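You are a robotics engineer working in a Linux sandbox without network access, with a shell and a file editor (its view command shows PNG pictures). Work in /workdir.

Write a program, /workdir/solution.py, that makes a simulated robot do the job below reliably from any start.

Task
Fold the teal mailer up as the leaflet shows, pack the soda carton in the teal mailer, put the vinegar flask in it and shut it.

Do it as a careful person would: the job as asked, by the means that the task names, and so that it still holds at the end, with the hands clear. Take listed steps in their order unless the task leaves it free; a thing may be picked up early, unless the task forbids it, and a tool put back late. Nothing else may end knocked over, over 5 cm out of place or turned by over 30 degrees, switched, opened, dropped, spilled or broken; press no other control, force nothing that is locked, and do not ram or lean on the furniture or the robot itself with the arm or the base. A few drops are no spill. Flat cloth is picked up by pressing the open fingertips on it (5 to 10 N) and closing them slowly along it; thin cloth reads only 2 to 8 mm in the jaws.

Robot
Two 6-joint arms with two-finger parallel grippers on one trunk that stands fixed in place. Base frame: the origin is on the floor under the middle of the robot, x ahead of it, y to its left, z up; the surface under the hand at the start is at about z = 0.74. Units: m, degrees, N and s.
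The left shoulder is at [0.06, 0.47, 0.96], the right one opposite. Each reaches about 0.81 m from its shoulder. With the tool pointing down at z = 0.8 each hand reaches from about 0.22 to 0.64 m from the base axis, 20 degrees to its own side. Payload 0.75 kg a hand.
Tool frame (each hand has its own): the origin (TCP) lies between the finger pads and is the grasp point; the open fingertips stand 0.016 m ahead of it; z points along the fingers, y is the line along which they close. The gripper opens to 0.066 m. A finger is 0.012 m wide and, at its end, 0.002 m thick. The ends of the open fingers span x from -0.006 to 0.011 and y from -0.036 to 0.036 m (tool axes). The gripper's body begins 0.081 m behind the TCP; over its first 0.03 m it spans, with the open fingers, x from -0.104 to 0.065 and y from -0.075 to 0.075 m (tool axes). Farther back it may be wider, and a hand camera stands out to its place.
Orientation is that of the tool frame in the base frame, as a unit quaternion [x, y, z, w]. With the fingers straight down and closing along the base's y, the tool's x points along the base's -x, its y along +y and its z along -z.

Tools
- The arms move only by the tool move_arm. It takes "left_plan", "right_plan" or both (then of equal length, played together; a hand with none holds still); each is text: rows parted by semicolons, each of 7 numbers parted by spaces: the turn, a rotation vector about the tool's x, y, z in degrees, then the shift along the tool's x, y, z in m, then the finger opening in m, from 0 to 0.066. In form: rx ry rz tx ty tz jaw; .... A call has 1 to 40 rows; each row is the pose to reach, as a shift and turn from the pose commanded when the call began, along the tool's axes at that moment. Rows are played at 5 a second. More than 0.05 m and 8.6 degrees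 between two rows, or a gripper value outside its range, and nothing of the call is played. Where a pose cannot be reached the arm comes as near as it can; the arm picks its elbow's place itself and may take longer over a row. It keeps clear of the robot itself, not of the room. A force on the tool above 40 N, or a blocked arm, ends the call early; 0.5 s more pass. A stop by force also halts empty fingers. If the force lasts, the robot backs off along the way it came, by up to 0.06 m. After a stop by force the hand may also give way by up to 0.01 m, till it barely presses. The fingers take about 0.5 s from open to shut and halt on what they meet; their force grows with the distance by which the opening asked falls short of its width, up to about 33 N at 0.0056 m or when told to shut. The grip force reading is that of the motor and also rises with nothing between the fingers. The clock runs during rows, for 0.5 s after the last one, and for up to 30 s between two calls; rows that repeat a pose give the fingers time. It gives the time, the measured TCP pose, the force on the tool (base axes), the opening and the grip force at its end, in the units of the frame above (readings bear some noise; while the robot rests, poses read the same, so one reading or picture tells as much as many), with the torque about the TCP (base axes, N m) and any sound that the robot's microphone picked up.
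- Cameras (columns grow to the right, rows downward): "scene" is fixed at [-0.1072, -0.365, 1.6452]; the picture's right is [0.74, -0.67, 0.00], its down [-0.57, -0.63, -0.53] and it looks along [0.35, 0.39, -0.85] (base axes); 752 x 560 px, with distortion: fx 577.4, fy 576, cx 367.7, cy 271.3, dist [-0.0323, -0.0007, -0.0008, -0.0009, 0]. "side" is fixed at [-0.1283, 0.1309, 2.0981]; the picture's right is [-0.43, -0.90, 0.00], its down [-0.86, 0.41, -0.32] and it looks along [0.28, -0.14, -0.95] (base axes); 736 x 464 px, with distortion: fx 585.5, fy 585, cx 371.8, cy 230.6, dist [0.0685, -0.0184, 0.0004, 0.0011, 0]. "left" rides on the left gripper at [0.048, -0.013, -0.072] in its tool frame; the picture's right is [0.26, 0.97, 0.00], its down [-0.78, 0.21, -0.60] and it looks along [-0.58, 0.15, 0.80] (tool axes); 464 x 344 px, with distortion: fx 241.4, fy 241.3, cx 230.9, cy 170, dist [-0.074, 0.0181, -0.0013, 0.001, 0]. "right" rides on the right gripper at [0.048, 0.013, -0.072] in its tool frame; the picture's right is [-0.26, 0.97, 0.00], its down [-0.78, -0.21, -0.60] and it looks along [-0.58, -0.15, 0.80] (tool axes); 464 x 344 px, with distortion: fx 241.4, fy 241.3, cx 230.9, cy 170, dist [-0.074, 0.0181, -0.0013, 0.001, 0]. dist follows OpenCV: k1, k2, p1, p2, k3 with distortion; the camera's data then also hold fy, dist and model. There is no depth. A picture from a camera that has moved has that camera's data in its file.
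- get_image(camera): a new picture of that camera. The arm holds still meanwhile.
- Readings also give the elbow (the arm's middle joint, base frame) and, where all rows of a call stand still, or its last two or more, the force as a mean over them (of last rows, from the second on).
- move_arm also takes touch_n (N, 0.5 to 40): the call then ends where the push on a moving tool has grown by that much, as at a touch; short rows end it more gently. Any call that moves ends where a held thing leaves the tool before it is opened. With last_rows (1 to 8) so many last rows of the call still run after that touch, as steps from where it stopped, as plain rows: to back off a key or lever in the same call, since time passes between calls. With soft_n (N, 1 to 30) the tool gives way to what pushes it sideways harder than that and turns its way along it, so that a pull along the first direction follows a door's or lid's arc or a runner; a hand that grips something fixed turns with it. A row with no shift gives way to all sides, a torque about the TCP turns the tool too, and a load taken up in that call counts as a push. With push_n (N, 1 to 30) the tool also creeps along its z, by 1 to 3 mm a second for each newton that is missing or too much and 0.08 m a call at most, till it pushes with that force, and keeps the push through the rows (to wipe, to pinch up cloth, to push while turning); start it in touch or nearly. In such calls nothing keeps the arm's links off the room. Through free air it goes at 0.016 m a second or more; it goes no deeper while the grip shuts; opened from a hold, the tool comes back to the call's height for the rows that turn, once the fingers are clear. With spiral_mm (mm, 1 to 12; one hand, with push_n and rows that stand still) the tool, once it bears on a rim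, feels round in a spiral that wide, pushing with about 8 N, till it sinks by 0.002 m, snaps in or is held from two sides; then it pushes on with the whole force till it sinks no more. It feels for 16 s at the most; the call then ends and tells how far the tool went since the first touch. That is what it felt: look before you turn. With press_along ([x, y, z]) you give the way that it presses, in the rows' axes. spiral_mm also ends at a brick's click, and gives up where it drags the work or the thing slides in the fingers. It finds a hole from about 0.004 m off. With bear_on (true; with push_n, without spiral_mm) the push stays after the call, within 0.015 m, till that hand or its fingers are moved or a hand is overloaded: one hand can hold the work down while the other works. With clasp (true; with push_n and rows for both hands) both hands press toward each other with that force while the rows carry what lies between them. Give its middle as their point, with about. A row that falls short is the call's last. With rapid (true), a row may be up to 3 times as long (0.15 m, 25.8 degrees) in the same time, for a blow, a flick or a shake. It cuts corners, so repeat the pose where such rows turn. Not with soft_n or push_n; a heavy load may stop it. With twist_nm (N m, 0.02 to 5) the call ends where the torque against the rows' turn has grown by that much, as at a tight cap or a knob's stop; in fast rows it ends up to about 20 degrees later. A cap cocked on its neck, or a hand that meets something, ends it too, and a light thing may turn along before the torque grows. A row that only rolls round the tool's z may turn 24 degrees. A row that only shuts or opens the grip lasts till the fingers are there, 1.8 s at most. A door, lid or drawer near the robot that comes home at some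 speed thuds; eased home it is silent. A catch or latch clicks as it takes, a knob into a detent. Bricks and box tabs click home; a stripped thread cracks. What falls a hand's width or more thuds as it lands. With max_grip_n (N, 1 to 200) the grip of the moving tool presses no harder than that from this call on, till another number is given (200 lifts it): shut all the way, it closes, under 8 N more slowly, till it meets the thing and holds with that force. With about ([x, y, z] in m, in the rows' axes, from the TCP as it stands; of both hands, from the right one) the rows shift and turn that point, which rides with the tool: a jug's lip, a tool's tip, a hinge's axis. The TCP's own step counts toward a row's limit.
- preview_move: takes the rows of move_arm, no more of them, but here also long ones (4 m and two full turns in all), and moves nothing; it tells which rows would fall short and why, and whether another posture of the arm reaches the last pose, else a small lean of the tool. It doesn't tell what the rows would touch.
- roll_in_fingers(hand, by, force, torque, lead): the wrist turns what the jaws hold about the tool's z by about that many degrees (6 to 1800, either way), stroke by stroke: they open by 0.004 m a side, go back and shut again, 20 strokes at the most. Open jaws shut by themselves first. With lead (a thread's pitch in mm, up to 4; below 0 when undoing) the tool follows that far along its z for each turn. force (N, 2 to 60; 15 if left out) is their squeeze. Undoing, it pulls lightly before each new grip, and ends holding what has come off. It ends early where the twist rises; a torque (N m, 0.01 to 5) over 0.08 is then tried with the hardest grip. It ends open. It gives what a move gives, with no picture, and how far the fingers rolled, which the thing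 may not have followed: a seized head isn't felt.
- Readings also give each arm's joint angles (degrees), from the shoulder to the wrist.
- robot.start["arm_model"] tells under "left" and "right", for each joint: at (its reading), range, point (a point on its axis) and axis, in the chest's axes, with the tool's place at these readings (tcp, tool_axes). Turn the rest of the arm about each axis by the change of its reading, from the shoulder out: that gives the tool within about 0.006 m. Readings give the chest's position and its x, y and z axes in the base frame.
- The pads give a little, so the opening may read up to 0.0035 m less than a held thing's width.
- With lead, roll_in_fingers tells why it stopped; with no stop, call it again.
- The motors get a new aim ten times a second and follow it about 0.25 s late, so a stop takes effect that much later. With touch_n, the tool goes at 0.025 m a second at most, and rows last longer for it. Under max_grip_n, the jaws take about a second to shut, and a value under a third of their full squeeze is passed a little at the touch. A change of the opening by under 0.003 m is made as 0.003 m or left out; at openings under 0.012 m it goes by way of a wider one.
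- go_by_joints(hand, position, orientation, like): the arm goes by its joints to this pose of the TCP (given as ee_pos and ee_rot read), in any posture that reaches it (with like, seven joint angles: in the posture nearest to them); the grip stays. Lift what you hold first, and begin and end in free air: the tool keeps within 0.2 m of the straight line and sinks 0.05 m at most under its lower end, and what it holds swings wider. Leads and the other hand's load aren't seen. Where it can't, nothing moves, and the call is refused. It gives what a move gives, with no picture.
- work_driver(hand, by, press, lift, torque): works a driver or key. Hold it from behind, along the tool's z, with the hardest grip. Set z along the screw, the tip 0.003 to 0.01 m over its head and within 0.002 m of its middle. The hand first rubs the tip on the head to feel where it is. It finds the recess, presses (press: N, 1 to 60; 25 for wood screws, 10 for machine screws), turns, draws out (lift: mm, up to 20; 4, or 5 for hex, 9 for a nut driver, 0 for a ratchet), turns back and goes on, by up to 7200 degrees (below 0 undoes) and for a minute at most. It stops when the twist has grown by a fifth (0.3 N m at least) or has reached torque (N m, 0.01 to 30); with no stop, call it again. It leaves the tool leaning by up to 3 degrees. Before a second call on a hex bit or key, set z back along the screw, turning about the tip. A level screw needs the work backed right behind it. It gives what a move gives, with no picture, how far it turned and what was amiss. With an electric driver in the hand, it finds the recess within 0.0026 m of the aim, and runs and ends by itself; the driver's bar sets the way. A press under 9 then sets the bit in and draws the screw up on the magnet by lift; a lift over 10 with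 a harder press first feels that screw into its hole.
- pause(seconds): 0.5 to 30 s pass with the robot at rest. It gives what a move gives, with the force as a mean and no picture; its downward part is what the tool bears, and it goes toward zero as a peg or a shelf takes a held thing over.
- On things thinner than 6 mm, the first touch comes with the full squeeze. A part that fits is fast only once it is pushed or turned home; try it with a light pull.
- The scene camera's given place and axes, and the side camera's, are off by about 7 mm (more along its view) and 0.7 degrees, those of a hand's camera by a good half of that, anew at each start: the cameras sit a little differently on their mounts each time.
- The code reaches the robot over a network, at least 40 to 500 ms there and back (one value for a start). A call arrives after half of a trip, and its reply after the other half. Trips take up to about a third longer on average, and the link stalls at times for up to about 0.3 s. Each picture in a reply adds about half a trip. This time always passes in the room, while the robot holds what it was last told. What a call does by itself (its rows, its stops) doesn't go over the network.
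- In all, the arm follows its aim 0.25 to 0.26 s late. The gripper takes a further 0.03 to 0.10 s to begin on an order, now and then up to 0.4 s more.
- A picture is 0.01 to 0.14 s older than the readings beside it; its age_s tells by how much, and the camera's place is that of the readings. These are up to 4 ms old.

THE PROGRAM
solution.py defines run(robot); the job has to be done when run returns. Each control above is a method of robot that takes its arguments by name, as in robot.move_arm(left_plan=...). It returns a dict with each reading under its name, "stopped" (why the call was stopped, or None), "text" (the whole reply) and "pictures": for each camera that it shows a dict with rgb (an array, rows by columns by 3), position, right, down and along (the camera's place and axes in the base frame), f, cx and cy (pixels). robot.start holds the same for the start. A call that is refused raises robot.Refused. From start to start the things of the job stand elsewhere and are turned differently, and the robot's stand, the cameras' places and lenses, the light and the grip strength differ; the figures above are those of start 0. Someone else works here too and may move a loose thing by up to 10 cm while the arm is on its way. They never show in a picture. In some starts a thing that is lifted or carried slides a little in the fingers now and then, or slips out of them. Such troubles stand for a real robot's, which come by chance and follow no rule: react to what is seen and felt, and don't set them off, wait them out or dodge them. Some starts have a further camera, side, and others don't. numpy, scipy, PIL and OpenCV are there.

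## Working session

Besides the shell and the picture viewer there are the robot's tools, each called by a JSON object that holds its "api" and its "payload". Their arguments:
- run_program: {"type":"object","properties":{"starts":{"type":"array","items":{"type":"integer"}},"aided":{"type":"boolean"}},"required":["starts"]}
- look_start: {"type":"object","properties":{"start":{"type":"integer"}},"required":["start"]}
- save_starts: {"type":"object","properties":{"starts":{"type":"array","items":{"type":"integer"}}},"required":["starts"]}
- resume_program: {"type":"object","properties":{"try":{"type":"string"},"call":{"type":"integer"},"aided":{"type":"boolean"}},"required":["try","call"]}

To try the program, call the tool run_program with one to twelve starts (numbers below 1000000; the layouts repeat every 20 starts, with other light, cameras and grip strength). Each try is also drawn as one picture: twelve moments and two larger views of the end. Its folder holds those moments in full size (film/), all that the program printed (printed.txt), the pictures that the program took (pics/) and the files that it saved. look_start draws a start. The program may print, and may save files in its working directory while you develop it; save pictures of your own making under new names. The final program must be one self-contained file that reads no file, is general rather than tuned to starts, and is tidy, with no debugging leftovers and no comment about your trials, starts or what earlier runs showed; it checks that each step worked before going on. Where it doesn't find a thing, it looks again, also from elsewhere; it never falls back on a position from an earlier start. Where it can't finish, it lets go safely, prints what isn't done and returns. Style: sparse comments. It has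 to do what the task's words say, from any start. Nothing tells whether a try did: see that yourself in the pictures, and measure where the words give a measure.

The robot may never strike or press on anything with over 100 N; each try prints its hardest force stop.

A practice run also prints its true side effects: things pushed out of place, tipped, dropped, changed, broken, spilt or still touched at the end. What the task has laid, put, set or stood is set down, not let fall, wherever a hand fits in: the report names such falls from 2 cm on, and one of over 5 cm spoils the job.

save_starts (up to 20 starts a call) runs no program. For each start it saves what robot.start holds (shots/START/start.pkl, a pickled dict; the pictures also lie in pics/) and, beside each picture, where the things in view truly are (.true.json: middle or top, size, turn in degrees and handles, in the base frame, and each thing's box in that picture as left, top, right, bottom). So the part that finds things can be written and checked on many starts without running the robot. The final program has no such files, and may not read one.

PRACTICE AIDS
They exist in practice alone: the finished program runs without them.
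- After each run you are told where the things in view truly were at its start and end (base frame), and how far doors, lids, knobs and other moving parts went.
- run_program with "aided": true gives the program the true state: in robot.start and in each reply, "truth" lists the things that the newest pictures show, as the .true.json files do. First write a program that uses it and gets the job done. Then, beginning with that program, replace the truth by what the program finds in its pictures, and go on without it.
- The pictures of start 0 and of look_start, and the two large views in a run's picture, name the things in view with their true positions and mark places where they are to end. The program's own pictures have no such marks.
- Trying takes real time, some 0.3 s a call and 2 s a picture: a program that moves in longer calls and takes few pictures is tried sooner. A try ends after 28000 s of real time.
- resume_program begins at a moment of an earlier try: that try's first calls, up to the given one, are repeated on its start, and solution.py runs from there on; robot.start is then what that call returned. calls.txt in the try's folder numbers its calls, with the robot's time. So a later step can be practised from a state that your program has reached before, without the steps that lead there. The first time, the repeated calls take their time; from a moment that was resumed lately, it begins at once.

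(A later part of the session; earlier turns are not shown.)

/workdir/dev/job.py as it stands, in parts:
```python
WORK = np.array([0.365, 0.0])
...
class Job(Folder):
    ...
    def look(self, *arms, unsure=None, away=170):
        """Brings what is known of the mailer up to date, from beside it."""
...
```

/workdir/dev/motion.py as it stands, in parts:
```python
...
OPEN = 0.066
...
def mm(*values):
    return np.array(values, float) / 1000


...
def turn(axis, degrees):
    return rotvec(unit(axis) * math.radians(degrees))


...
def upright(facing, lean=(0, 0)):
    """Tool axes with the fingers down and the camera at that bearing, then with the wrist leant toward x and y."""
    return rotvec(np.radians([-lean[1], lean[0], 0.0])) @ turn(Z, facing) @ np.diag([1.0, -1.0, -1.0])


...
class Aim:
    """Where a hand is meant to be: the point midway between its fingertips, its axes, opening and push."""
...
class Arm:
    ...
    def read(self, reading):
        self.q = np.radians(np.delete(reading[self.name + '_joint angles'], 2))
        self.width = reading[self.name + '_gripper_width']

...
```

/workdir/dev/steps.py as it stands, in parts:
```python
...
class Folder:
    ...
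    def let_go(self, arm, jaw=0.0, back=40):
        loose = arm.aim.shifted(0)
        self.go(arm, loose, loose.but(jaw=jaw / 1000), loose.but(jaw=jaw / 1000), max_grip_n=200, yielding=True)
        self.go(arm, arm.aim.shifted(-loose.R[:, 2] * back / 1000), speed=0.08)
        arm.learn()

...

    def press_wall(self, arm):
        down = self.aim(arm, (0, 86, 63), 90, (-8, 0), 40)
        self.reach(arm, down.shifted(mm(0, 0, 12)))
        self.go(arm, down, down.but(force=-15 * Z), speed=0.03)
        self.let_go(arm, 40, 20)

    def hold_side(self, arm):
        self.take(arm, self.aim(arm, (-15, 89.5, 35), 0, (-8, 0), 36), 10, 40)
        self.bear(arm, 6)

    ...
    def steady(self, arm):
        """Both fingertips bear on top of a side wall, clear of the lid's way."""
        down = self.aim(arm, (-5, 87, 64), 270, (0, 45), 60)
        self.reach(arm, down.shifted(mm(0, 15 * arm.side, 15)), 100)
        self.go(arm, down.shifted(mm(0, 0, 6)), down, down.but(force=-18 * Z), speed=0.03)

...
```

```bash
cd /workdir; cat dev/job.py dev/devlib.py dev/extra.py dev/mk.sh dev/dry.sh dev/log.sh
```

```text
WORK = np.array([0.365, 0.0])
LOOKOUTS = ((0, 190, 190), 100, (0, 15)), ((-40, 130, 260), 140, (-10, 0)), ((80, 170, 230), 70, (0, 20))
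GAUGE_POSES = (((120, 130, 120), 10, (-5, 25)), ((80, 140, 70), 0, (-30, 0)), ((100, 160, 80), 80, (15, 25)),
               ((-20, 150, 110), 100, (-10, 20)), ((-10, 150, 70), 125, (-15, 0)), ((-20, 120, 70), 175, (0, 5)),
               ((30, 110, 110), 200, (15, 30)), ((60, 130, 120), 265, (0, 50)), ((-40, 120, 90), 240, (0, 35)))


class Job(Folder):
    """The stages of the job. Each begins and ends with both hands free, and can be begun again."""

    def __init__(self, rig):
        super().__init__(rig, Mailer([0.33, 0.0, 0.745]))
        self.carton, self.flask = carton(), flask()
        self.latched, self.flat_place = set(), WORK

    def stages(self):
        left, right = self.rig.left, self.rig.right
        return {
            'find the mailer': self.gauge,
            'make room for folding': self.make_room,
            'fold the left back ear': partial(self.fold_back_ear, left),
            'fold the right back ear': partial(self.fold_back_ear, right),
            'raise the back and front walls': partial(self.raise_walls, left),
            'fold the front wall and its left ear': partial(self.fold_front, left),
            'roll in the left wall': partial(self.roll_side, left, self.hold_back),
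            'fold the right front ear': partial(self.fold_last_ear, right),
            'roll in the right wall': partial(self.roll_side, right, self.hold_side),
            'pack the soda carton': partial(self.pack, self.carton, 30),
            'put the vinegar flask in': partial(self.pack, self.flask, -34),
            'fold the left wing': partial(self.fold_wing, left),
            'fold the right wing': partial(self.fold_wing, right),
            'shut the mailer': partial(self.shut, left),
        }

    def views(self, aims, height=100, margin=5):
        self.rig.move({arm: arm.over(aim, self.box.at(0, 0, height)[2]) + [aim] for arm, aim in aims.items()})
        views = []
        for arm in aims:
            arm.learn()
            view = View(arm, self.rig.picture(arm))
            ahead = [part for part in hand_parts(arm.other) if ((part - view.p) @ view.R[:, 2]).min() > 0.01]
            view.hide(hand_parts(arm)[:2] + ahead, margin)
            views.append(view)
        return views

    def look(self, *arms, unsure=None, away=170):
        """Brings what is known of the mailer up to date, from beside it."""
        arms, angles = arms or (self.rig.left, self.rig.right), self.box.angles
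        views = self.views({arm: self.aim(arm, (-20, away, 115), 92 + 8 * arm.side * (1 - len(arms)), (-10, 20), 66) for arm in arms})
        fixed = {(name, side) for name in ('outer', 'top', 'inner', 'front ear', 'back ear') for side in self.latched}
        doubts = {name: 4.0 for name in PANELS if name not in fixed and (angles[name] or name == 'lid' and angles['back'])}
        fit = track(views, self.box, doubts, unsure or {})
        due, share = agreement(views, fit)
        require(due > 40 and share > 0.55, 'the mailer does not look as it should')
        self.box.p, self.box.yaw = fit.p, fit.yaw
        angles.update(fit.angles)

    def park(self, arm):
        self.reach(arm, self.aim(arm, (0, 300, 130), 100, (0, 10), 66))

    def stand_back(self):
        """Lets go of whatever the hands hold and lifts them clear."""
        for arm in self.rig.arms.values():
            arm.adopt()
        for arm in self.rig.arms.values():
            with suppress(Failed):
                self.let_go(arm, min(66, arm.width * 1000 + 20) if arm.width > 0.0006 else 0, 55)

    def gauge(self):
        """Finds the flat blank, and measures each hand's errors on it."""
        arms = self.rig.arms.values()
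        for pose in LOOKOUTS:
            views = self.views({arm: self.aim(arm, *pose, 66) for arm in arms}, margin=18)
            found = search(views, self.box, 0.21)
            if overlap(views, found) > 3000:
                break
        else:
            raise Failed('no teal mailer is in sight')
        self.box.p[:2] = np.clip(found.p[:2], (0.3, -0.07), (0.35, 0.07))
        views = [view for pose in GAUGE_POSES for view in self.views({arm: self.aim(arm, *pose, 66) for arm in arms}, 60, 18)]
        self.box = calibrate(views, found)
        require(agreement(views, self.box)[1] > 0.75, 'the pictures of the blank do not agree')
        self.flat_place = np.array([np.clip(self.box.p[0] + 0.01, 0.3, 0.345), WORK[1]])

    def make_room(self):
        for item in (self.carton, self.flask):
            self.locate(item)
            x, y, _ = np.abs(np.vstack(item.solids(item.p, item.yaw))).T
            if np.any(y < np.where(x < WORK[0] + 0.08, 0.27, 0.22)):
                arm = self.pick(item)
                self.set_down(arm, item, Aim((WORK[0] + 0.135, 0.28 * arm.side, self.box.p[2] + 0.008), upright(180 * arm.side)))
        self.look()
        if np.linalg.norm(self.box.p[:2] - self.flat_place) > 0.025 or abs(self.box.yaw) > 5:
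            arm = self.rig.left if self.box.p[1] > 0 else self.rig.right
            self.park(arm.other)
            self.pin(arm, 30, 30, (0, 10), 90, 66, 7)
            self.crank(arm, 'base', {'base': 0}, self.flat_place)
            self.let_go(arm, 66)
            self.look()
            require(np.linalg.norm(self.box.p[:2] - self.flat_place) < 0.03 and abs(self.box.yaw) < 8, 'the blank did not slide')

    def fold_back_ear(self, arm):
        ear, angles = ('back ear', arm.side), self.box.angles
        self.pin(arm.other, 42, 15)
        self.look(arm, unsure={ear: (0, 30, 60, 90)})
        for _ in range(6):
            if angles[ear] > 76:
                break
            (self.pry if angles[ear] < 22 else self.back_ear)(arm)
            self.look(arm, unsure={ear: (0, 15, 30, 50, 70, 90)})
        self.let_go(arm.other)
        self.look(arm.other)
        require(angles[ear] > 72, 'the ear does not stay up')

    def raise_walls(self, arm):
        other, angles = arm.other, self.box.angles
        ear = 'back ear', other.side
        if angles['front'] < 42:
            self.take_back(other)
            self.crank(other, ear, {'back': 55}, WORK)
            self.crank(other, ear, {'back': 80})
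            self.rig.wait(5)
            self.crank(other, ear, {'back': 55})
            self.crank(other, ear, {'back': 33}, self.flat_place)
            self.crank(other, ear, {'base': 31})
            self.take_front(arm)
            self.let_go(other, 30, 55)
            self.reach(other, self.aim(other, (0, 190, 140), 100, (-5, 20), 66), 100)
            self.crank(arm, 'front', {'base': 0, 'front': 70, 'back': 35}, (self.flat_place + WORK) / 2)
            self.crank(arm, 'front', {'front': 120}, WORK)
            self.crank(arm, 'front', {'front': 75})
            self.let_go(arm, 40, 45)
            angles['front'] = 57
            self.look(unsure={'front': (0, 25, 50), 'back': (20, 40)})
        require(angles['front'] > 42 and angles['back'] > 22, 'the walls do not stay up')

    def fold_front(self, arm):
        ear, angles = ('front ear', arm.side), self.box.angles
        self.pin(arm.other, 22, 32, (0, 21))
        self.look(arm)
        if angles['front'] < 80 and angles[ear] < 20:
            self.front_wall(arm)
            self.look(arm, unsure={'front': (55, 70)})
            require(angles['front'] > 80, 'the front wall does not stand')
        self.fold_front_ear(arm)
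        self.let_go(arm.other, 0, 80)

    def fold_front_ear(self, arm):
        ear, angles = ('front ear', arm.side), self.box.angles
        if angles[ear] < 78:
            self.front_ear(arm)
            self.look(arm, unsure={ear: (0, 30, 60)})
        require(angles[ear] > 78, 'the ear does not stay in')

    def fold_last_ear(self, arm):
        self.hold_side(arm.other)
        if self.box.angles['lid'] > -6:
            self.lean_lid(arm)
        self.look(arm)
        self.fold_front_ear(arm)
        self.let_go(arm.other, 30, 50)

    def roll_side(self, arm, hold):
        outer, rig = ('outer', arm.side), self.rig
        if self.box.angles[outer] < 9:
            self.park(arm.other)
            self.look(arm)
            self.heel_over(arm)
            self.look(unsure={outer: (0, 16)})
            require(self.box.angles[outer] > 9, 'the side flap does not stay up')
        hold(arm.other)
        self.look(arm)
        clicks = rig.clicks
        self.side_wall(arm)
        self.seat(arm)
        if rig.clicks < clicks + 2:
            self.press_wall(arm)
        require(rig.clicks >= clicks + 2, 'the tabs did not click home')
        self.latched.add(arm.side)
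        self.box.angles.update({(ear, arm.side): 90 for ear in ('front ear', 'back ear')})
        self.let_go(arm.other, 30, 60)
        self.look()

    def locate(self, item):
        raise NotImplementedError

    def pick(self, item):
        arm = self.rig.left if item.p[1] > self.box.p[1] else self.rig.right
        facing = arm.side * ((arm.side * item.yaw - 10) % 180 + 10)
        grip = Aim(item.p + mm(0, 0, 8), turn(Z, facing) @ upright(0, (-8, 0)), OPEN)
        self.views({arm: grip.shifted(mm(0, 0, 50))})
        self.go(arm, grip, speed=0.06)
        self.grip(arm, item.width, 10)
        self.go(arm, arm.aim.shifted(mm(0, 0, 12)), speed=0.06)
        return arm

    def set_down(self, arm, item, aim):
        aim = aim.but(R=aim.R @ upright(0).T @ upright(0, (-8, 0)), jaw=0)
        self.go(arm, *arm.over(aim, arm.aim.p[2]), speed=0.06)
        self.go(arm, aim.but(jaw=(item.width + 6) / 1000), max_grip_n=200)
        self.go(arm, arm.aim.shifted(mm(0, 0, 70)), speed=0.08)
        item.p = aim.p - mm(0, 0, 8)

    def pack(self, item, y):
        self.locate(item)
        self.park((self.rig.left if item.p[1] > self.box.p[1] else self.rig.right).other)
        arm = self.pick(item)
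        near, put = (self.aim(arm, place, 0, (-8, 0)) for place in ((-10, 200, 22), (2, y * arm.side, 11)))
        self.go(arm, *arm.swing(arm.aim, near))
        self.go(arm, near.shifted(mm(0, 0, 58)), put.shifted(self.box.R @ mm(-12, 0, 69)), put.shifted(mm(0, 0, 62)))
        self.set_down(arm, item, self.aim(arm, (2, y * arm.side, 11), 0))
        self.look()

    def fold_wing(self, arm):
        wing, angles = ('wing', arm.side), self.box.angles
        if angles[wing] < 86:
            self.hold_tuck(arm.other)
            self.bear(arm.other, 6)
            self.look(arm, away=200)
            self.wing(arm)
            self.let_go(arm.other, 30, 45)
            self.look(unsure={wing: (0, 30, 55, 80)}, away=200)
        require(angles[wing] > 86, 'the wing does not stay in')

    def shut(self, arm):
        angles = self.box.angles
        self.steady(arm.other)
        if angles['tuck'] < 35:
            self.hold_tuck(arm)
            self.crank(arm, 'tuck', {'tuck': 100, 'lid': -17})
            self.rig.wait(3)
            self.crank(arm, 'tuck', {'tuck': 52, 'lid': -7})
            self.let_go(arm, 30, 45)
        self.tuck_in(arm)
        self.let_go(arm.other, 60)
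        self.look(unsure={'lid': (50, 70, 80), 'tuck': (50,)})
        require(angles['lid'] > 85, 'the lid does not stay shut')


def run(robot):
    job = Job(Rig(robot))
    stages = job.stages()
    for done, (name, stage) in enumerate(stages.items()):
        for attempt in range(4):
            try:
                if attempt and done:
                    job.look()
                stage()
                break
            except Failed as trouble:
                print(f'Trying to {name}: {trouble}.')
                job.stand_back()
        else:
            print('Not done: ' + ', '.join(list(stages)[done:]) + '.')
            return
    print('The mailer is folded, packed and shut.')

# ---------------- dev only
import sys, pickle, os, glob, traceback, time
from scipy.optimize import least_squares
np.set_printoptions(precision=1, suppress=True, linewidth=200)
_LOG = []; _print = print
def print(*a, **k):
    if not _LOG: _LOG.append(open('log.txt', 'w'))
    _LOG[0].write(' '.join(str(x) for x in a) + '\n'); _LOG[0].flush()
    if str(a[0])[:6] in ('Trying', 'Not do', 'The ma', 'CRASH '): _print(str(a[0])[:160])
KEYS = {'teal mailer': ('base', (0, 0)), 'teal mailer front wall': ('front', (-56.5, 0)), 'teal mailer back wall': ('back', (56.5, 0)), 'teal mailer lid': ('lid', (115, 0)), 'teal mailer tuck flap': ('tuck', (225.5, 0))}
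for _n, _s in SIDES.items():
    for _a, _b, _x, _y in [('front ear', 'front ear', -87, 90), ('back ear', 'back ear', 87, 90), ('lid wing', 'wing', 169, 82), ('outer wall', 'outer', 0, 93), ('wall top', 'top', 0, 152), ('inner wall', 'inner', 0, 159)]:
        KEYS[f'teal mailer {_n} {_a}'] = ((_b, _s), (_x, _y * _s))
def nm(n): return n.upper()[:5] if isinstance(n, str) else 'LR'[n[1] < 0] + ''.join(w[0] for w in n[0].split())
class Spy:
    def __init__(self, robot):
        self.robot = robot; self.n = 0; self.job = None; self.hist = []; self.truth = {}; self.shown = {}; self.stage = 0
        self.Refused = getattr(robot, 'Refused', KeyError)
        self.start = robot.start; self.fake = getattr(robot, 'fake', 0) == 1
        self.true = Mailer([0.34, 0, 0.749]); self.note(self.start)
    def note(self, r):
        T = r.get('truth') or []
        for t in T:
            self.truth[t['name']] = t
            if t['name'] in KEYS and 'now' in t: self.true.angles[KEYS[t['name']][0]] = t['now']
        T = [t for t in T if t['name'] in KEYS]
        if len(T) < 3: return
        b = self.true
        def res(x):
            b.p[:2], b.yaw = x[:2], x[2]; F = b.frames()
            return np.ravel([(F[KEYS[t['name']][0]][0] @ mm(*KEYS[t['name']][1], 0) + F[KEYS[t['name']][0]][1] - t.get('pivot', t['centre']))[:2] for t in T]) * 1000
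        res(least_squares(res, [*b.p[:2], b.yaw], loss='soft_l1', x_scale=[.001, .001, 1], max_nfev=6).x)
    def tline(self, r):
        if not self.truth: return '-'
        now = {nm(KEYS[t['name']][0]): '%d' % round(t['now']) for t in r.get('truth') or [] if 'now' in t}
        for t in r.get('truth') or []:
            if t['name'] == 'teal mailer': now['tilt'] = '%d' % t['tilt']
            if 'mailer' not in t['name'] and 'board' not in t['name'] and 'centre' in t: now[t['name'].split()[-1]] = '%s/%d/%d' % (','.join('%d' % (round(v * 500) * 2) for v in t['centre']), t.get('yaw', 0), t.get('tilt', 0))
        now['box'] = '%.0f,%.0f,%.1f' % (*(self.true.p[:2] * 1000), round(self.true.yaw * 2) / 2)
        out = ' '.join(f'{k} {v}' for k, v in now.items() if self.shown.get(k, '0') != v); self.shown.update(now)
        return out
    def __getattr__(self, name):
        def call(**kw):
            self.save()
            try: r = getattr(self.robot, name)(**kw)
            finally: self.n += 1
            self.note(r); job = self.job
            where = [t.name for t in traceback.extract_stack()[:-1] if t.name not in ('move', 'go', 'wait', 'picture', 'views', 'logged', '<listcomp>')][-1][:10]
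            if name == 'get_image':
                t = self.tline(r)
                if t and t != '-': print(self.n, 'pic', t)
                if r: pickle.dump(dict(r, last={k: v for k, v in job.rig.reply.items() if k != 'pictures'}, state=self.state(), where=where), open('p%03d.pkl' % self.n, 'wb'))
            elif 'time' in r:
                for a in job.rig.arms.values():
                    a.read(r)
                    if a.name + '_plan' in kw:
                        p, R = a.tip()
                        f = lambda v: ','.join('%.0f' % x for x in v).replace('-0', '0')
                        print(self.n, where, a.name[0], f((a.aim.p - job.box.p) @ job.box.R * 1000), 'e', f((p - a.aim.p) * 1000), 'F', f(r[a.name + '_wrist_force']), 'w %.1f/%.0f' % (a.width * 1000, r[a.name + '_gripper_force']), '|', self.tline(r))
            for k, v in r.items():
                if not re.match('(left|right)(_| joints)|chest|truth|pictures|text|time|stopped in|stops so', k) and v is not None: print(self.n, '  !!', k, ':', v)
            self.hist.append([self.n, name, {k: v for k, v in r.items() if k != 'pictures'}, None])
            return r
        return call
    def save(self):
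        if self.hist and self.hist[-1][3] is None: self.hist[-1][3] = pickle.dumps(self.state())
    def state(self):
        plain = lambda v: ('Aim', vars(v)) if isinstance(v, Aim) else v; j = self.job
        return dict(arms={n: {k: plain(v) for k, v in vars(a).items() if k != 'other'} for n, a in j.rig.arms.items()}, truth=self.truth, box=vars(j.box), true=vars(self.true), stage=self.stage,
                    job={k: v for k, v in vars(j).items() if k not in ('rig', 'box', 'carton', 'flask') and not callable(v)}, items=[vars(j.carton), vars(j.flask)], clicks=j.rig.clicks,
                    reply={k: v for k, v in j.rig.reply.items() if k != 'pictures'})
    def restore(self, run, call):
        H = pickle.load(open(glob.glob('/workdir/runs/%03d_*/hist.pkl' % run)[0], 'rb'))
        st = pickle.loads([h for h in H if h[0] == call][0][3]); self.start = pickle.load(open('/workdir/shots/0/start.pkl', 'rb'))
        j = self.job = _Job(Rig(self)); self.n = call; self.truth = st['truth']; self.stage = st['stage']
        vars(j.box).update(st['box']); vars(self.true).update(st['true']); vars(j).update(st['job']); j.rig.reply = st['reply']; j.rig.clicks = st['clicks']
        for it, d in zip((j.carton, j.flask), st['items']): it.p, it.yaw = d['p'], d['yaw']
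        for n, d in st['arms'].items():
            for k, v in d.items(): setattr(j.rig.arms[n], k, Aim(**v[1]) if isinstance(v, tuple) and isinstance(v[0], str) else v)
class Stop(Exception): pass
_Job, _run, _track, _calibrate = Job, run, track, calibrate
def run(robot):
    global Job, track, calibrate
    spy = Spy(robot)
    if RESUME: spy.restore(*RESUME)
    else: spy.job = _Job(Rig(spy))
    job = spy.job; first = spy.stage
    def logged(k, name, stage):
        if k < first: return
        spy.stage = k; spy.save(); print('==', k, name, 'after call', spy.n, 't', job.rig.reply['time'])
        if k > LAST: raise Stop
        stage()
    job.stages = lambda: {name: partial(logged, k, name, stage) for k, (name, stage) in enumerate(_Job.stages(job).items())}
    Job = lambda rig: job
    def track(views, box, *a):
        t = time.process_time(); fit = _track(views, box, *a); T = spy.true if spy.truth else box
        print(spy.n, 'LOOK', ''.join(v.arm.name[0] for v in views), '%.0f,%.0f,%.1f' % (*fit.p[:2] * 1000, fit.yaw), 'err %.1f,%.1f,%.1f' % (*(fit.p - T.p)[:2] * 1000, fit.yaw - T.yaw), 'ag %d %.2f' % agreement(views, fit),
              *(f'{nm(n)} {fit.angles[n]:.0f}({T.angles[n]:.0f})' for n in PANELS if abs(fit.angles[n] - T.angles[n]) > 2.5 or n in a[-1]), '%.0fs' % (time.process_time() - t))
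        return fit
    def calibrate(views, box):
        fit = _calibrate(views, box)
        print(spy.n, 'CAL', fit.p * 1000, 'err', (fit.p - spy.true.p) * 1000, '%.1f' % fit.yaw, 'ag %d %.2f' % agreement(views, fit), 'min %.2f' % min(agreement([v], fit)[1] for v in views), *(f'{np.degrees(a.zero)} {a.mount[:3] * 1000}' for a in job.rig.arms.values()))
        return fit
    if 'patch' in globals(): patch(job, spy)
    try: _run(spy)
    except Stop: pass
    except Exception:
        print('CRASH ' + ' / '.join(traceback.format_exc().splitlines()[-1:] + [f'{t.name}:{t.lineno}' for t in traceback.extract_tb(sys.exc_info()[2])][::-1]))
        if spy.fake: raise
    spy.save(); pickle.dump(spy.hist, open('hist.pkl', 'wb'))
def locate(self, item):
    spy = self.rig.robot
    arm = self.rig.left if item is self.carton else self.rig.right
    self.views({arm: Aim((0.33, 0.33 * arm.side, 0.96), upright(180 * arm.side, (15, 0)), OPEN)})
    t = spy.truth[item.name]; item.p, item.yaw = np.array([*t['centre'][:2], self.box.p[2]]), t['yaw']
_Job.locate = locate
# usage: sh dev/mk.sh [LAST_STAGE] [RUN CALL]   -> dev build of solution.py
cd /workdir; (cat dev/motion.py dev/model.py dev/vision.py dev/steps.py dev/job.py dev/devlib.py dev/extra.py; echo "LAST = ${1:-99}"; if [ -n "$2" ]; then echo "RESUME = ($2, $3)"; else echo "RESUME = None"; fi) > solution.py; python3 -m py_compile solution.py
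cd /workdir; python3 dev/dry.py ${1:-9} 2>&1 | grep -v "${ALL:-^[0-9]* [a-z_]* . f[+-]-[a-zA-Z ]* -\?[0-9]\(; . f[+-]-[a-zA-Z ]* -\?[0-9]\)*$}" | tail -${2:-40}
cd /workdir; cut -c1-${2:-130} $(ls -d runs/${1:-*}_* | tail -1)/log.txt | sed -E "s,(board${3:+|carton|flask}) [^ ]+ ?,,g" | grep -v '| $' | grep -v 'pic [a-z]* $'
```

```bash
cd /workdir; cat dev/dry.py dev/check.py dev/mont.py dev/vt.py
```

```text
import sys, pickle, importlib.util, os, json, glob
import numpy as np, cv2
sys.path.insert(0,'/workdir/dev'); import check
from scipy.spatial.transform import Rotation
spec=importlib.util.spec_from_file_location('solution','/workdir/solution.py'); S=importlib.util.module_from_spec(spec); spec.loader.exec_module(S)
rigs=[]; oi=S.Rig.__init__
def ni(self,*a): oi(self,*a); rigs.append(self)
S.Rig.__init__=ni
played={}; orows=S.Arm.rows
def nrows(self,aims): played[self.name]=aims; return orows(self,aims)
S.Arm.rows=nrows
DRAW=[int(x) for x in os.environ.get('DRAW','').split(',') if x]; ims=[]; told={}
class Fake:
    fake=1
    def __init__(s,n):
        s.start=pickle.load(open(f'/workdir/shots/{n}/start.pkl','rb')); s.start.pop('arm_model'); s.t=0
        s.start['truth']=[t for f in glob.glob(f'/workdir/shots/{n}/pics/*.true.json') for t in json.load(open(f))['things']]
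    def move_arm(s,**k):
        r=dict(s.start); r.pop('truth'); rig=rigs[0]; spy=rig.robot; spy.box=spy.job.box; n=0
        for key,v in k.items():
            if key.endswith('_plan'):
                A=np.array([[float(x) for x in row.split()] for row in ('0 0 0 0 0 0 0;'+v).split(';')]); R=Rotation.from_rotvec(A[:,:3],degrees=True)
                assert np.degrees((R[:-1].inv()*R[1:]).magnitude()).max()<8.6 and np.linalg.norm(np.diff(A[:,3:6],axis=0),axis=1).max()<0.05, 'row too long'
                n=len(A)-1
        for h,a in rig.arms.items():
            if h+'_plan' in k:
                Q=np.degrees([a.joints_for(x) for x in played[h]]); mg=np.minimum(Q-np.degrees(S.LIMITS[:,0]),np.degrees(S.LIMITS[:,1])-Q).min(0)
                if Q[:,4].min()<17 or mg.min()<6 or Q[:,2].min()<35: print(spy.n+1,where(),h,'JOINTS q5min %.0f q3min %.0f margins'%(Q[:,4].min(),Q[:,2].min()),mg.round())
        if n and not os.environ.get('NOCHECK'):
            worst={}
            for i in sorted({*range(n-1,-1,-3)}):
                aims={h:(played[h][i] if h+'_plan' in k else a.aim) for h,a in rig.arms.items()}
                for key,d in check.clearances(S,aims,spy.box if i==n-1 else None).items(): worst[key]=min(worst.get(key,999),d)
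            lim=lambda key: 2 if key[1][0]=='f' and key[2] not in ('plate',) and key[2][:5]!='right' else 20 if key[2][:5]=='right' else 10
            w={key:round(d) for key,d in worst.items() if d<lim(key) and key[2]!='base'}
            new={key:d for key,d in w.items() if told.get(key)!=d}; told.clear(); told.update(w)
            if new: print(spy.n+1,where(),'; '.join(f'{a[0]} {b}-{c} {d}' for (a,b,c),d in new.items()))
        if spy.n+1 in DRAW: ims.append(check.draw(S,{h:a.aim for h,a in rig.arms.items()},spy.box))
        s.t+=k.get('seconds') or n*0.2+0.9; r['time']=s.t
        for a in rig.arms.values():
            r[a.name+'_joint angles']=np.insert(np.degrees(a.wanted),2,0); r[a.name+'_gripper_width']=a.aim.jaw
        return r
    pause=move_arm
    def get_image(s,**k): return {}
def patch(job,spy):
    def views(aims,height=100,margin=5): job.rig.move({arm: arm.over(aim, job.box.at(0, 0, height)[2]) + [aim] for arm, aim in aims.items()}); return []
    def locate(item,*a,**k):
        t=spy.truth[item.name]
        if item.p is None: item.p,item.yaw=np.array([*t['centre'][:2],0.749]),t['yaw']
    job.views=views; job.locate=locate; S.require=lambda *a:None; S.track=lambda v,b,*a:b; S.agreement=lambda *a:(99,1); S.overlap=lambda *a:1e9
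    S.search=S.calibrate=lambda *a:spy.true.folded({})
S.patch=patch
import traceback
def where(): return '/'.join([t.name for t in traceback.extract_stack() if t.name not in ('move','go','wait','call','move_arm','where','views','logged','reach','take')][-1:])
os.makedirs('/tmp/dry',exist_ok=True); os.chdir('/tmp/dry')
f=Fake(int(sys.argv[1]) if len(sys.argv)>1 else 9)
try: S.run(f)
finally:
    if ims: cv2.imwrite('/tmp/d.png',np.vstack(ims))
print('dry ok',round(f.t),'s',rigs[0].robot.n,'calls')
"""Offline clearance model of the grippers (mm, from the fingertips; d = distance behind the tips)."""
import numpy as np, cv2
def boxpts(lo,hi,step=4):
    ax=[np.linspace(a,b,max(2,int((b-a)/step)+1)) for a,b in zip(lo,hi)]; out=[]
    for k in range(3):
        for v in (lo[k],hi[k]):
            g=list(ax); g[k]=np.array([v]); out.append(np.stack(np.meshgrid(*g,indexing='ij'),-1).reshape(-1,3))
    return np.vstack(out)
BOXES={'rail':((-35.5,-75,-121),(19.5,75,-91)),'d405':((-112.5,-22,-151),(-57.5,22,-106)),'cam':((38,-24,-105),(62.5,24,-80)),
       'mount':((-60,-18,-150),(45,18,-105)),'motor':((-25,-30,-216),(25,30,-121))}
FIX={k:boxpts(*v) for k,v in BOXES.items()}
def finger(sign,jaw):
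    out=[]
    for d in np.arange(0,92,2.0):
        t=np.interp(d,[0,20,40,70,92],[2,9,18,26,28]); w=np.interp(d,[0,65,92],[4,28,28])
        for y in np.linspace(0,t,max(2,int(t/3)+1)):
            ww=w*(1-0.5*y/t) if d>10 else w
            xs=np.linspace(-ww,ww,max(3,int(ww/1.5))) if y in (0,t) else (-ww,ww)
            out+=[(x,sign*(jaw/2+y),-d) for x in xs]
    return np.array(out)
F0={s:finger(s,0) for s in (1,-1)}
def parts(aim):
    j=aim.jaw*1000
    P=dict(FIX); P['f+']=F0[1]+[0,j/2,0]; P['f-']=F0[-1]-[0,j/2,0]
    return {k:aim.p+v@aim.R.T/1000 for k,v in P.items()}
def polydist(q,poly):
    a=poly[:,:2]; b=np.roll(a,-1,0); e=b-a; w=q[:,None,:2]-a
    t=np.clip((w*e).sum(-1)/(e*e).sum(-1),0,1); d=np.linalg.norm(w-t[...,None]*e,axis=-1).min(1)
    cross=((a[:,1]>q[:,None,1])!=(b[:,1]>q[:,None,1]))&(q[:,None,0]<a[:,0]+(q[:,None,1]-a[:,1])*e[:,0]/np.where(e[:,1]==0,1,e[:,1]))
    d[cross.sum(1)%2==1]=0
    return np.hypot(d,q[:,2])-0.0015
def boxdist(q,lo,hi):
    d=np.maximum(np.array(lo)-q,q-np.array(hi)); return np.where(d.max(1)>0,np.linalg.norm(np.maximum(d,0),axis=1),d.max(1))
def clearances(S,aims,box):
    """{(hand, part, obstacle): mm}"""
    from scipy.spatial import cKDTree
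    out={}; PP={h:parts(a) for h,a in aims.items()}; F=box.frames() if box else {}
    for h,P in PP.items():
        for k,q in P.items():
            if k[0]!='f': out[h,k,'board']=q[:,2].min()-0.749
            out[h,k,'plate']=boxdist(q,(-0.3,-0.6,0.783),(0.178,0.6,0.833)).min()
            lo,hi=q.min(0),q.max(0)
            for n,(R,p) in F.items():
                poly=S.PANELS[n][3]; W=poly@R.T+p
                if np.any(W.min(0)>hi+0.015) or np.any(W.max(0)<lo-0.015): continue
                out[h,k,n if isinstance(n,str) else n[0]+'LR'[n[1]<0]]=polydist((q-p)@R,poly).min()
    if len(PP)==2:
        for k,q in PP['left'].items():
            T=cKDTree(q[::2])
            for k2,q2 in PP['right'].items():
                if np.any(q.min(0)>q2.max(0)+0.03) or np.any(q.max(0)<q2.min(0)-0.03): continue
                out['left',k,'right '+k2]=T.query(q2[::2],distance_upper_bound=0.05)[0].min()
    return {k:v*1000 for k,v in out.items()}
def draw(S,aims,box,views=((0,90),(180,15),(270,15)),size=420,scale=900):
    ims=[]; c=box.p+[0,0,0.07]
    for az,el in views:
        n=S.turn(S.Z,az)@S.turn(S.Y,-el)@S.X; u=S.turn(S.Z,az)@S.Y; 
        if el==90: u=-S.Y
        v=np.cross(n,u); im=np.full((size,size,3),235,np.uint8)
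        px=lambda P:np.stack([size/2+scale*(P-c)@u,size/2-scale*(P-c)@v],-1).round().astype(np.int32)
        items=[]
        B=np.array([[x,y,z] for x in (0.0,0.178) for y in (-.6,.6) for z in (.783,.833)])
        cv2.polylines(im,[cv2.convexHull(px(B))],True,(150,150,150))
        for name,(R,p) in box.frames().items():
            W=S.PANELS[name][3]@R.T+p; items.append(((W@n).mean(),px(W),(170,160,40) if R[:,2]@n>0 else (110,100,20)))
        for h,a in aims.items():
            for k,q in parts(a).items(): items.append(((q@n).mean(),cv2.convexHull(px(q)),(60,60,200) if h=='right' else (60,160,60)))
        for _,p,col in sorted(items,key=lambda t:t[0]):
            ov=im.copy(); cv2.fillPoly(ov,[p],col); im=cv2.addWeighted(im,.5,ov,.5,0); cv2.polylines(im,[p],True,(0,0,0),1,cv2.LINE_AA)
        ims.append(im)
    return np.hstack(ims)
import sys, pickle, glob, os
import numpy as np, cv2
# usage: mont.py run cols scale names...
run=sorted(glob.glob('/workdir/runs/%03d_*'%int(sys.argv[1])))[0] if sys.argv[1]!='last' else sorted(glob.glob('/workdir/runs/*'))[-1]
cols=int(sys.argv[2]); sc=float(sys.argv[3]); ims=[]
for n in sys.argv[4:]:
    for f in sorted(glob.glob(f'{run}/{n}.pkl'),key=os.path.getmtime) or sorted(glob.glob(f'{run}/{n}.png')):
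        if f.endswith('pkl'):
            d=pickle.load(open(f,'rb')); cam,p=list(d['pictures'].items())[0]; im=p['rgb'][:,:,::-1]
        else:
            im=cv2.imread(f); cam=f.split('_')[-1][:-4]
        if cam in('left','right'): im=im[::-1,::-1]
        W,H=int(464*sc),int(344*sc)
        k=min(W/im.shape[1],H/im.shape[0])
        im=cv2.resize(np.ascontiguousarray(im),None,fx=k,fy=k,interpolation=cv2.INTER_AREA if k<1 else cv2.INTER_CUBIC)
        im=(255*(im/255.)**0.7).astype(np.uint8)
        o=np.zeros((H,W,3),np.uint8); o[:im.shape[0],:im.shape[1]]=im[:H,:W]
        cv2.putText(o,os.path.basename(f)[:-4],(4,14),0,0.5,(0,255,255),1); ims.append(o)
while len(ims)%cols: ims.append(ims[0]*0)
cv2.imwrite('/tmp/a.png',np.vstack([np.hstack(ims[i:i+cols]) for i in range(0,len(ims),cols)]))
"""Offline vision test helpers."""
import pickle, glob, sys, time, os
for _f in ('motion','model','vision'): exec(compile(open(f'/workdir/dev/{_f}.py').read(),_f+'.py','exec'))
np.set_printoptions(precision=1, suppress=True, linewidth=200)
CAL9={'right':([-1.42,-0.06,-0.34,3.26,1.74,3.0],[-0.42,-0.52,3.36],[-0.08,-0.11,0.04]),'left':([-0.17,-0.67,0.28,0.92,0.14,-0.53],[3.73,2.85,-6.11],[0.56,0.01,-0.02])}
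def arms9(cal=True):
    st=pickle.load(open('/workdir/shots/9/start.pkl','rb')); A={n:Arm(n,st) for n in SIDES}
    if cal:
        for n,a in A.items(): a.zero=np.radians(CAL9[n][0]); a.mount=np.r_[np.array(CAL9[n][1])/1000,np.radians(CAL9[n][2])]
    return A
def load(f,A,margin=5):
    d=pickle.load(open(f,'rb')); cam,p=list(d['pictures'].items())[0]
    if cam not in A: return None,None
    for a in A.values(): a.read(d['last'])
    v=View(A[cam],p); o=A['left' if cam=='right' else 'right']
    v.hide(hand_parts(A[cam])[:2]+[s for s in hand_parts(o) if ((s-v.p)@v.R[:,2]).min()>0.01],margin)
    b=None
    if 'true' in d.get('state',{}):
        b=Mailer([0,0,0]); vars(b).update(d['state']['true'])
    v.d=d
    return v,b
def overlay(v,box,span=3,z=2,text=''):
    im=cv2.resize((255*(np.clip(v.rgb,0,255)/255)**0.7)[:,:,::-1].astype(np.uint8),None,fx=z,fy=z,interpolation=cv2.INTER_CUBIC)
    px=lambda q:tuple(np.rint((np.array(q)+.5)*z-.5).astype(int).tolist())
    cv2.drawContours(im,[c*z for c in cv2.findContours(v.hidden,cv2.RETR_LIST,cv2.CHAIN_APPROX_SIMPLE)[0]],-1,(255,0,255),1)
    w,at,out=v.borders(box); m=v.match(box,span)
    for i,q in zip(w,at): cv2.circle(im,px(q),1,(0,255,255) if i in m[0] else (0,0,255),-1)
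    im=np.ascontiguousarray(im[::-1,::-1]); cv2.putText(im,text,(4,14),0,0.45,(0,0,255),1); return im
def sheet(ims,cols,k=1):
    ims=[cv2.resize(i,ims[0].shape[1::-1]) for i in ims]
    while len(ims)%cols: ims.append(ims[0]*0)
    cv2.imwrite('/tmp/a.png',cv2.resize(np.vstack([np.hstack(ims[i:i+cols]) for i in range(0,len(ims),cols)]),None,fx=k,fy=k,interpolation=cv2.INTER_AREA))
```

View /workdir/start0/pics/000_scene.png

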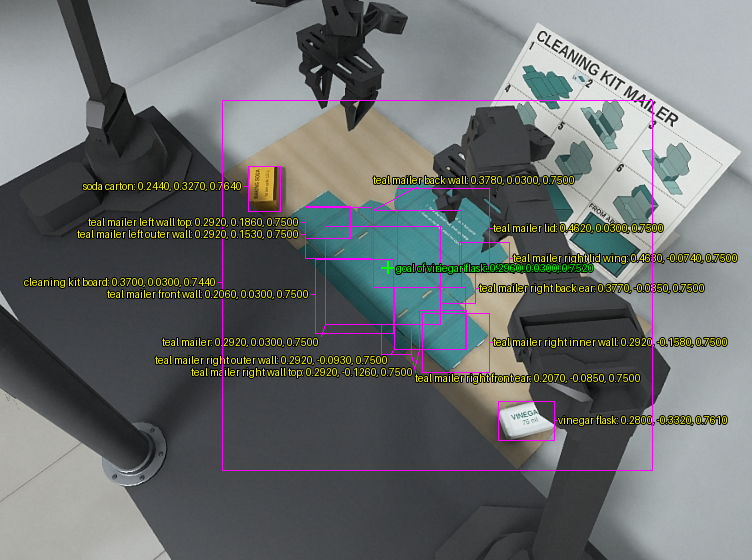

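```bash
cd /workdir; sh dev/mk.sh; time sh dev/dry.sh 0 60
```

```text
35 pin l rail-back earL 7
53 crank r cam-front 10; r cam-front earR 10
64 crank l rail-plate 6; l f+-front -1; l f--front -1
71 pin r rail-back earR 8
113 press_wall l rail-lid 5; l rail-tuck 3
114 press_wall l rail-lid 2; l rail-wingL 2; l f--outerL 1; l f--topL -1; l f--innerL -1
116 let_go l rail-tuck 6
118 let_go l d405-right rail 9
119 look l d405-right rail 5
162 press_wall l rail-right d405 11; r f+-outerR 1; r f+-topR -1; r f+-innerR -1
166 let_go l rail-right d405 1
170 pick l rail-plate 9; l f--plate 4
219 crank left JOINTS q5min 16 q3min 59 margins [115.  32.  46.  38.  53. 105.]
221 crank left JOINTS q5min 17 q3min 102 margins [115.  42.  65.  40.  79. 106.]
The mailer is folded, packed and shut.
dry ok 663 s 232 calls
real	0m12.468s
user	0m12.173s
sys	0m0.239s
```

```bash
cd /workdir; python3 - <<'E'
import re
s=open('dev/job.py').read()
s=s.replace("""        if rig.clicks < clicks + 2:
            self.press_wall(arm)
""","""        if rig.clicks < clicks + 2:
            self.steady(arm)
            self.let_go(arm, 60, 20)
        self.look(arm)
""")
s=s.replace("""        self.let_go(arm.other, 30, 60)
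        self.look()
""","""        self.let_go(arm.other, 30, 60)
        self.look(arm.other)
""")
s=s.replace("""        grip = Aim(item.p + mm(0, 0, 8), turn(Z, facing) @ upright(0, (-8, 0)), OPEN)
""","""        away = turn(Y, np.clip(250 * (0.28 - item.p[0]), 0, 12))
        grip = Aim(item.p + mm(0, 0, 8), away @ turn(Z, facing) @ upright(0, (-8, 0)), OPEN)
""")
s=s.replace("{'base': 0, 'front': 70, 'back': 35}, (self.flat_place + WORK) / 2)","{'base': 0, 'front': 70, 'back': 35}, (self.flat_place + 3 * WORK) / 4)")
open('dev/job.py','w').write(s)
s=open('dev/steps.py').read()
a=s.index("    def press_wall"); b=s.index("    def hold_side")
s=s[:a]+s[b:]
open('dev/steps.py','w').write(s)
E
sh dev/mk.sh; sh dev/dry.sh 0 60
```

```text
35 pin l rail-back earL 7
53 crank r cam-front 10; r cam-front earR 10
64 crank l rail-plate 6; l f+-front -1; l f--front -1
71 pin r rail-back earR 8
115 steady l rail-wingL 4; l f+-outerL 0; l f+-topL -1; l f+-innerL 1; l f--outerL 0; l f--topL -1; l f--innerL 1
165 steady r rail-wingR 7; r f+-outerR 0; r f+-topR -1; r f+-innerR 1; r f--outerR 0; r f--topR -1; r f--innerR 1
223 crank left JOINTS q5min 16 q3min 59 margins [115.  32.  46.  38.  53. 105.]
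225 crank left JOINTS q5min 17 q3min 102 margins [115.  42.  65.  40.  79. 106.]
The mailer is folded, packed and shut.
dry ok 691 s 236 calls
```

{"api": "run_program", "payload": {"starts": [2], "aided": true}}

```text
start 2: the program ran to its end; ended at 301 s after 148 calls; force stops 0; side effects: none; picture: runs/045_start2/film.png
truly, at the start (base frame, m): teal mailer middle [0.342, -0.02, 0.75], turned -90.0 degrees; soda carton middle [0.39, 0.328, 0.764], turned -5.0 degrees; teal mailer inside top [0.346, -0.02, 0.752], turned -90.0 degrees; vinegar flask middle [0.429, -0.343, 0.761], turned -8.0 degrees; teal mailer right wall top middle [0.342, -0.176, 0.75], turned to -0.0 degrees (shut 90.0, open 0.0); teal mailer right inner wall middle [0.342, -0.208, 0.75], turned to -0.0 degrees (shut 90.0, open 0.0); teal mailer right outer wall middle [0.342, -0.143, 0.75], turned to 0.0 degrees (shut 90.0, open 0.0); teal mailer right back ear middle [0.427, -0.135, 0.75], turned to 0.0 degrees (shut 90.0, open 0.0); teal mailer right front ear middle [0.257, -0.135, 0.75], turned to -0.0 degrees (shut 90.0, open 0.0); teal mailer left wall top middle [0.342, 0.136, 0.75], turned to -0.0 degrees (shut 90.0, open 0.0); teal mailer left inner wall middle [0.342, 0.168, 0.75], turned to -0.0 degrees (shut 90.0, open 0.0); teal mailer right lid wing middle [0.513, -0.124, 0.75], turned to 0.0 degrees (shut 90.0, open 0.0); teal mailer left outer wall middle [0.342, 0.103, 0.75], turned to 0.0 degrees (shut 90.0, open 0.0); teal mailer left front ear middle [0.257, 0.095, 0.75], turned to -0.0 degrees (shut 90.0, open 0.0); teal mailer back wall middle [0.428, -0.02, 0.75], turned to -0.0 degrees (shut 90.0, open 0.0); cleaning kit board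 middle [0.42, -0.02, 0.744], turned -90.0 degrees
truly, at the end (base frame, m): teal mailer middle [0.339, 0.003, 0.751], turned -90.0 degrees; soda carton middle [0.39, 0.328, 0.764], turned -5.0 degrees; teal mailer inside top [0.343, 0.003, 0.752], turned -90.0 degrees; vinegar flask middle [0.429, -0.343, 0.761], turned -8.0 degrees; teal mailer right back ear middle [0.42, -0.089, 0.779], turned to 85.2 degrees (shut 90.0, open 0.0); teal mailer right lid wing middle [0.509, -0.1, 0.767], turned to 0.1 degrees (shut 90.0, open 0.0); cleaning kit board middle [0.42, -0.02, 0.744], turned -90.0 degrees; teal mailer front wall middle [0.254, 0.003, 0.751], turned to 0.8 degrees (shut 90.0, open 0.0); teal mailer right outer wall middle [0.339, -0.12, 0.751], turned to -0.0 degrees (shut 90.0, open 0.0); teal mailer back wall middle [0.425, 0.003, 0.755], turned to 8.8 degrees (shut 90.0, open 0.0); teal mailer right wall top middle [0.339, -0.153, 0.751], turned to -0.0 degrees (shut 90.0, open 0.0); teal mailer left front ear middle [0.255, 0.118, 0.751], turned to 0.3 degrees (shut 90.0, open 0.0); teal mailer lid middle [0.509, 0.003, 0.767], turned to -0.6 degrees (shut 90.0, open 0.0); teal mailer right inner wall middle [0.339, -0.185, 0.751], turned to -0.0 degrees (shut 90.0, open 0.0); teal mailer left outer wall middle [0.339, 0.126, 0.751], turned to 0.1 degrees (shut 90.0, open 0.0); teal mailer left wall top middle [0.339, 0.159, 0.751], turned to 0.0 degrees (shut 90.0, open 0.0)
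truly, parts that move: teal mailer right wall top turns from 90 (shut) to 0 (open) degrees: -0 at the start, -0 to -0 on the way, -0 at the end; teal mailer right inner wall turns from 90 (shut) to 0 (open) degrees: -0 at the start, -0 to -0 on the way, -0 at the end; teal mailer right outer wall turns from 90 (shut) to 0 (open) degrees: 0 at the start, 0 to 0.1 on the way, -0 at the end; teal mailer right back ear turns from 90 (shut) to 0 (open) degrees: 0 at the start, 0 to 167.9 on the way, 85.2 at the end; teal mailer right front ear turns from 90 (shut) to 0 (open) degrees: -0 at the start, -0.1 to -0 on the way, 0 at the end; teal mailer left wall top turns from 90 (shut) to 0 (open) degrees: -0 at the start, -0 to 0.1 on the way, 0 at the end; teal mailer left inner wall turns from 90 (shut) to 0 (open) degrees: -0 at the start, -0 to -0 on the way, -0 at the end; teal mailer right lid wing turns from 90 (shut) to 0 (open) degrees: 0 at the start, 0 to 0.1 on the way, 0.1 at the end
Trying to raise the back and front walls: the left hand missed the front wall.
Trying to raise the back and front walls: the left hand missed the front wall.
Trying to raise the back and front walls: the left hand missed the front wall.
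Trying to raise the back and front walls: the left hand missed the front wall.
Not done: raise the back and front walls, fold the front wall and its left ear, roll in the left wall, fold the right front ear, roll in the right wall, pack th
```

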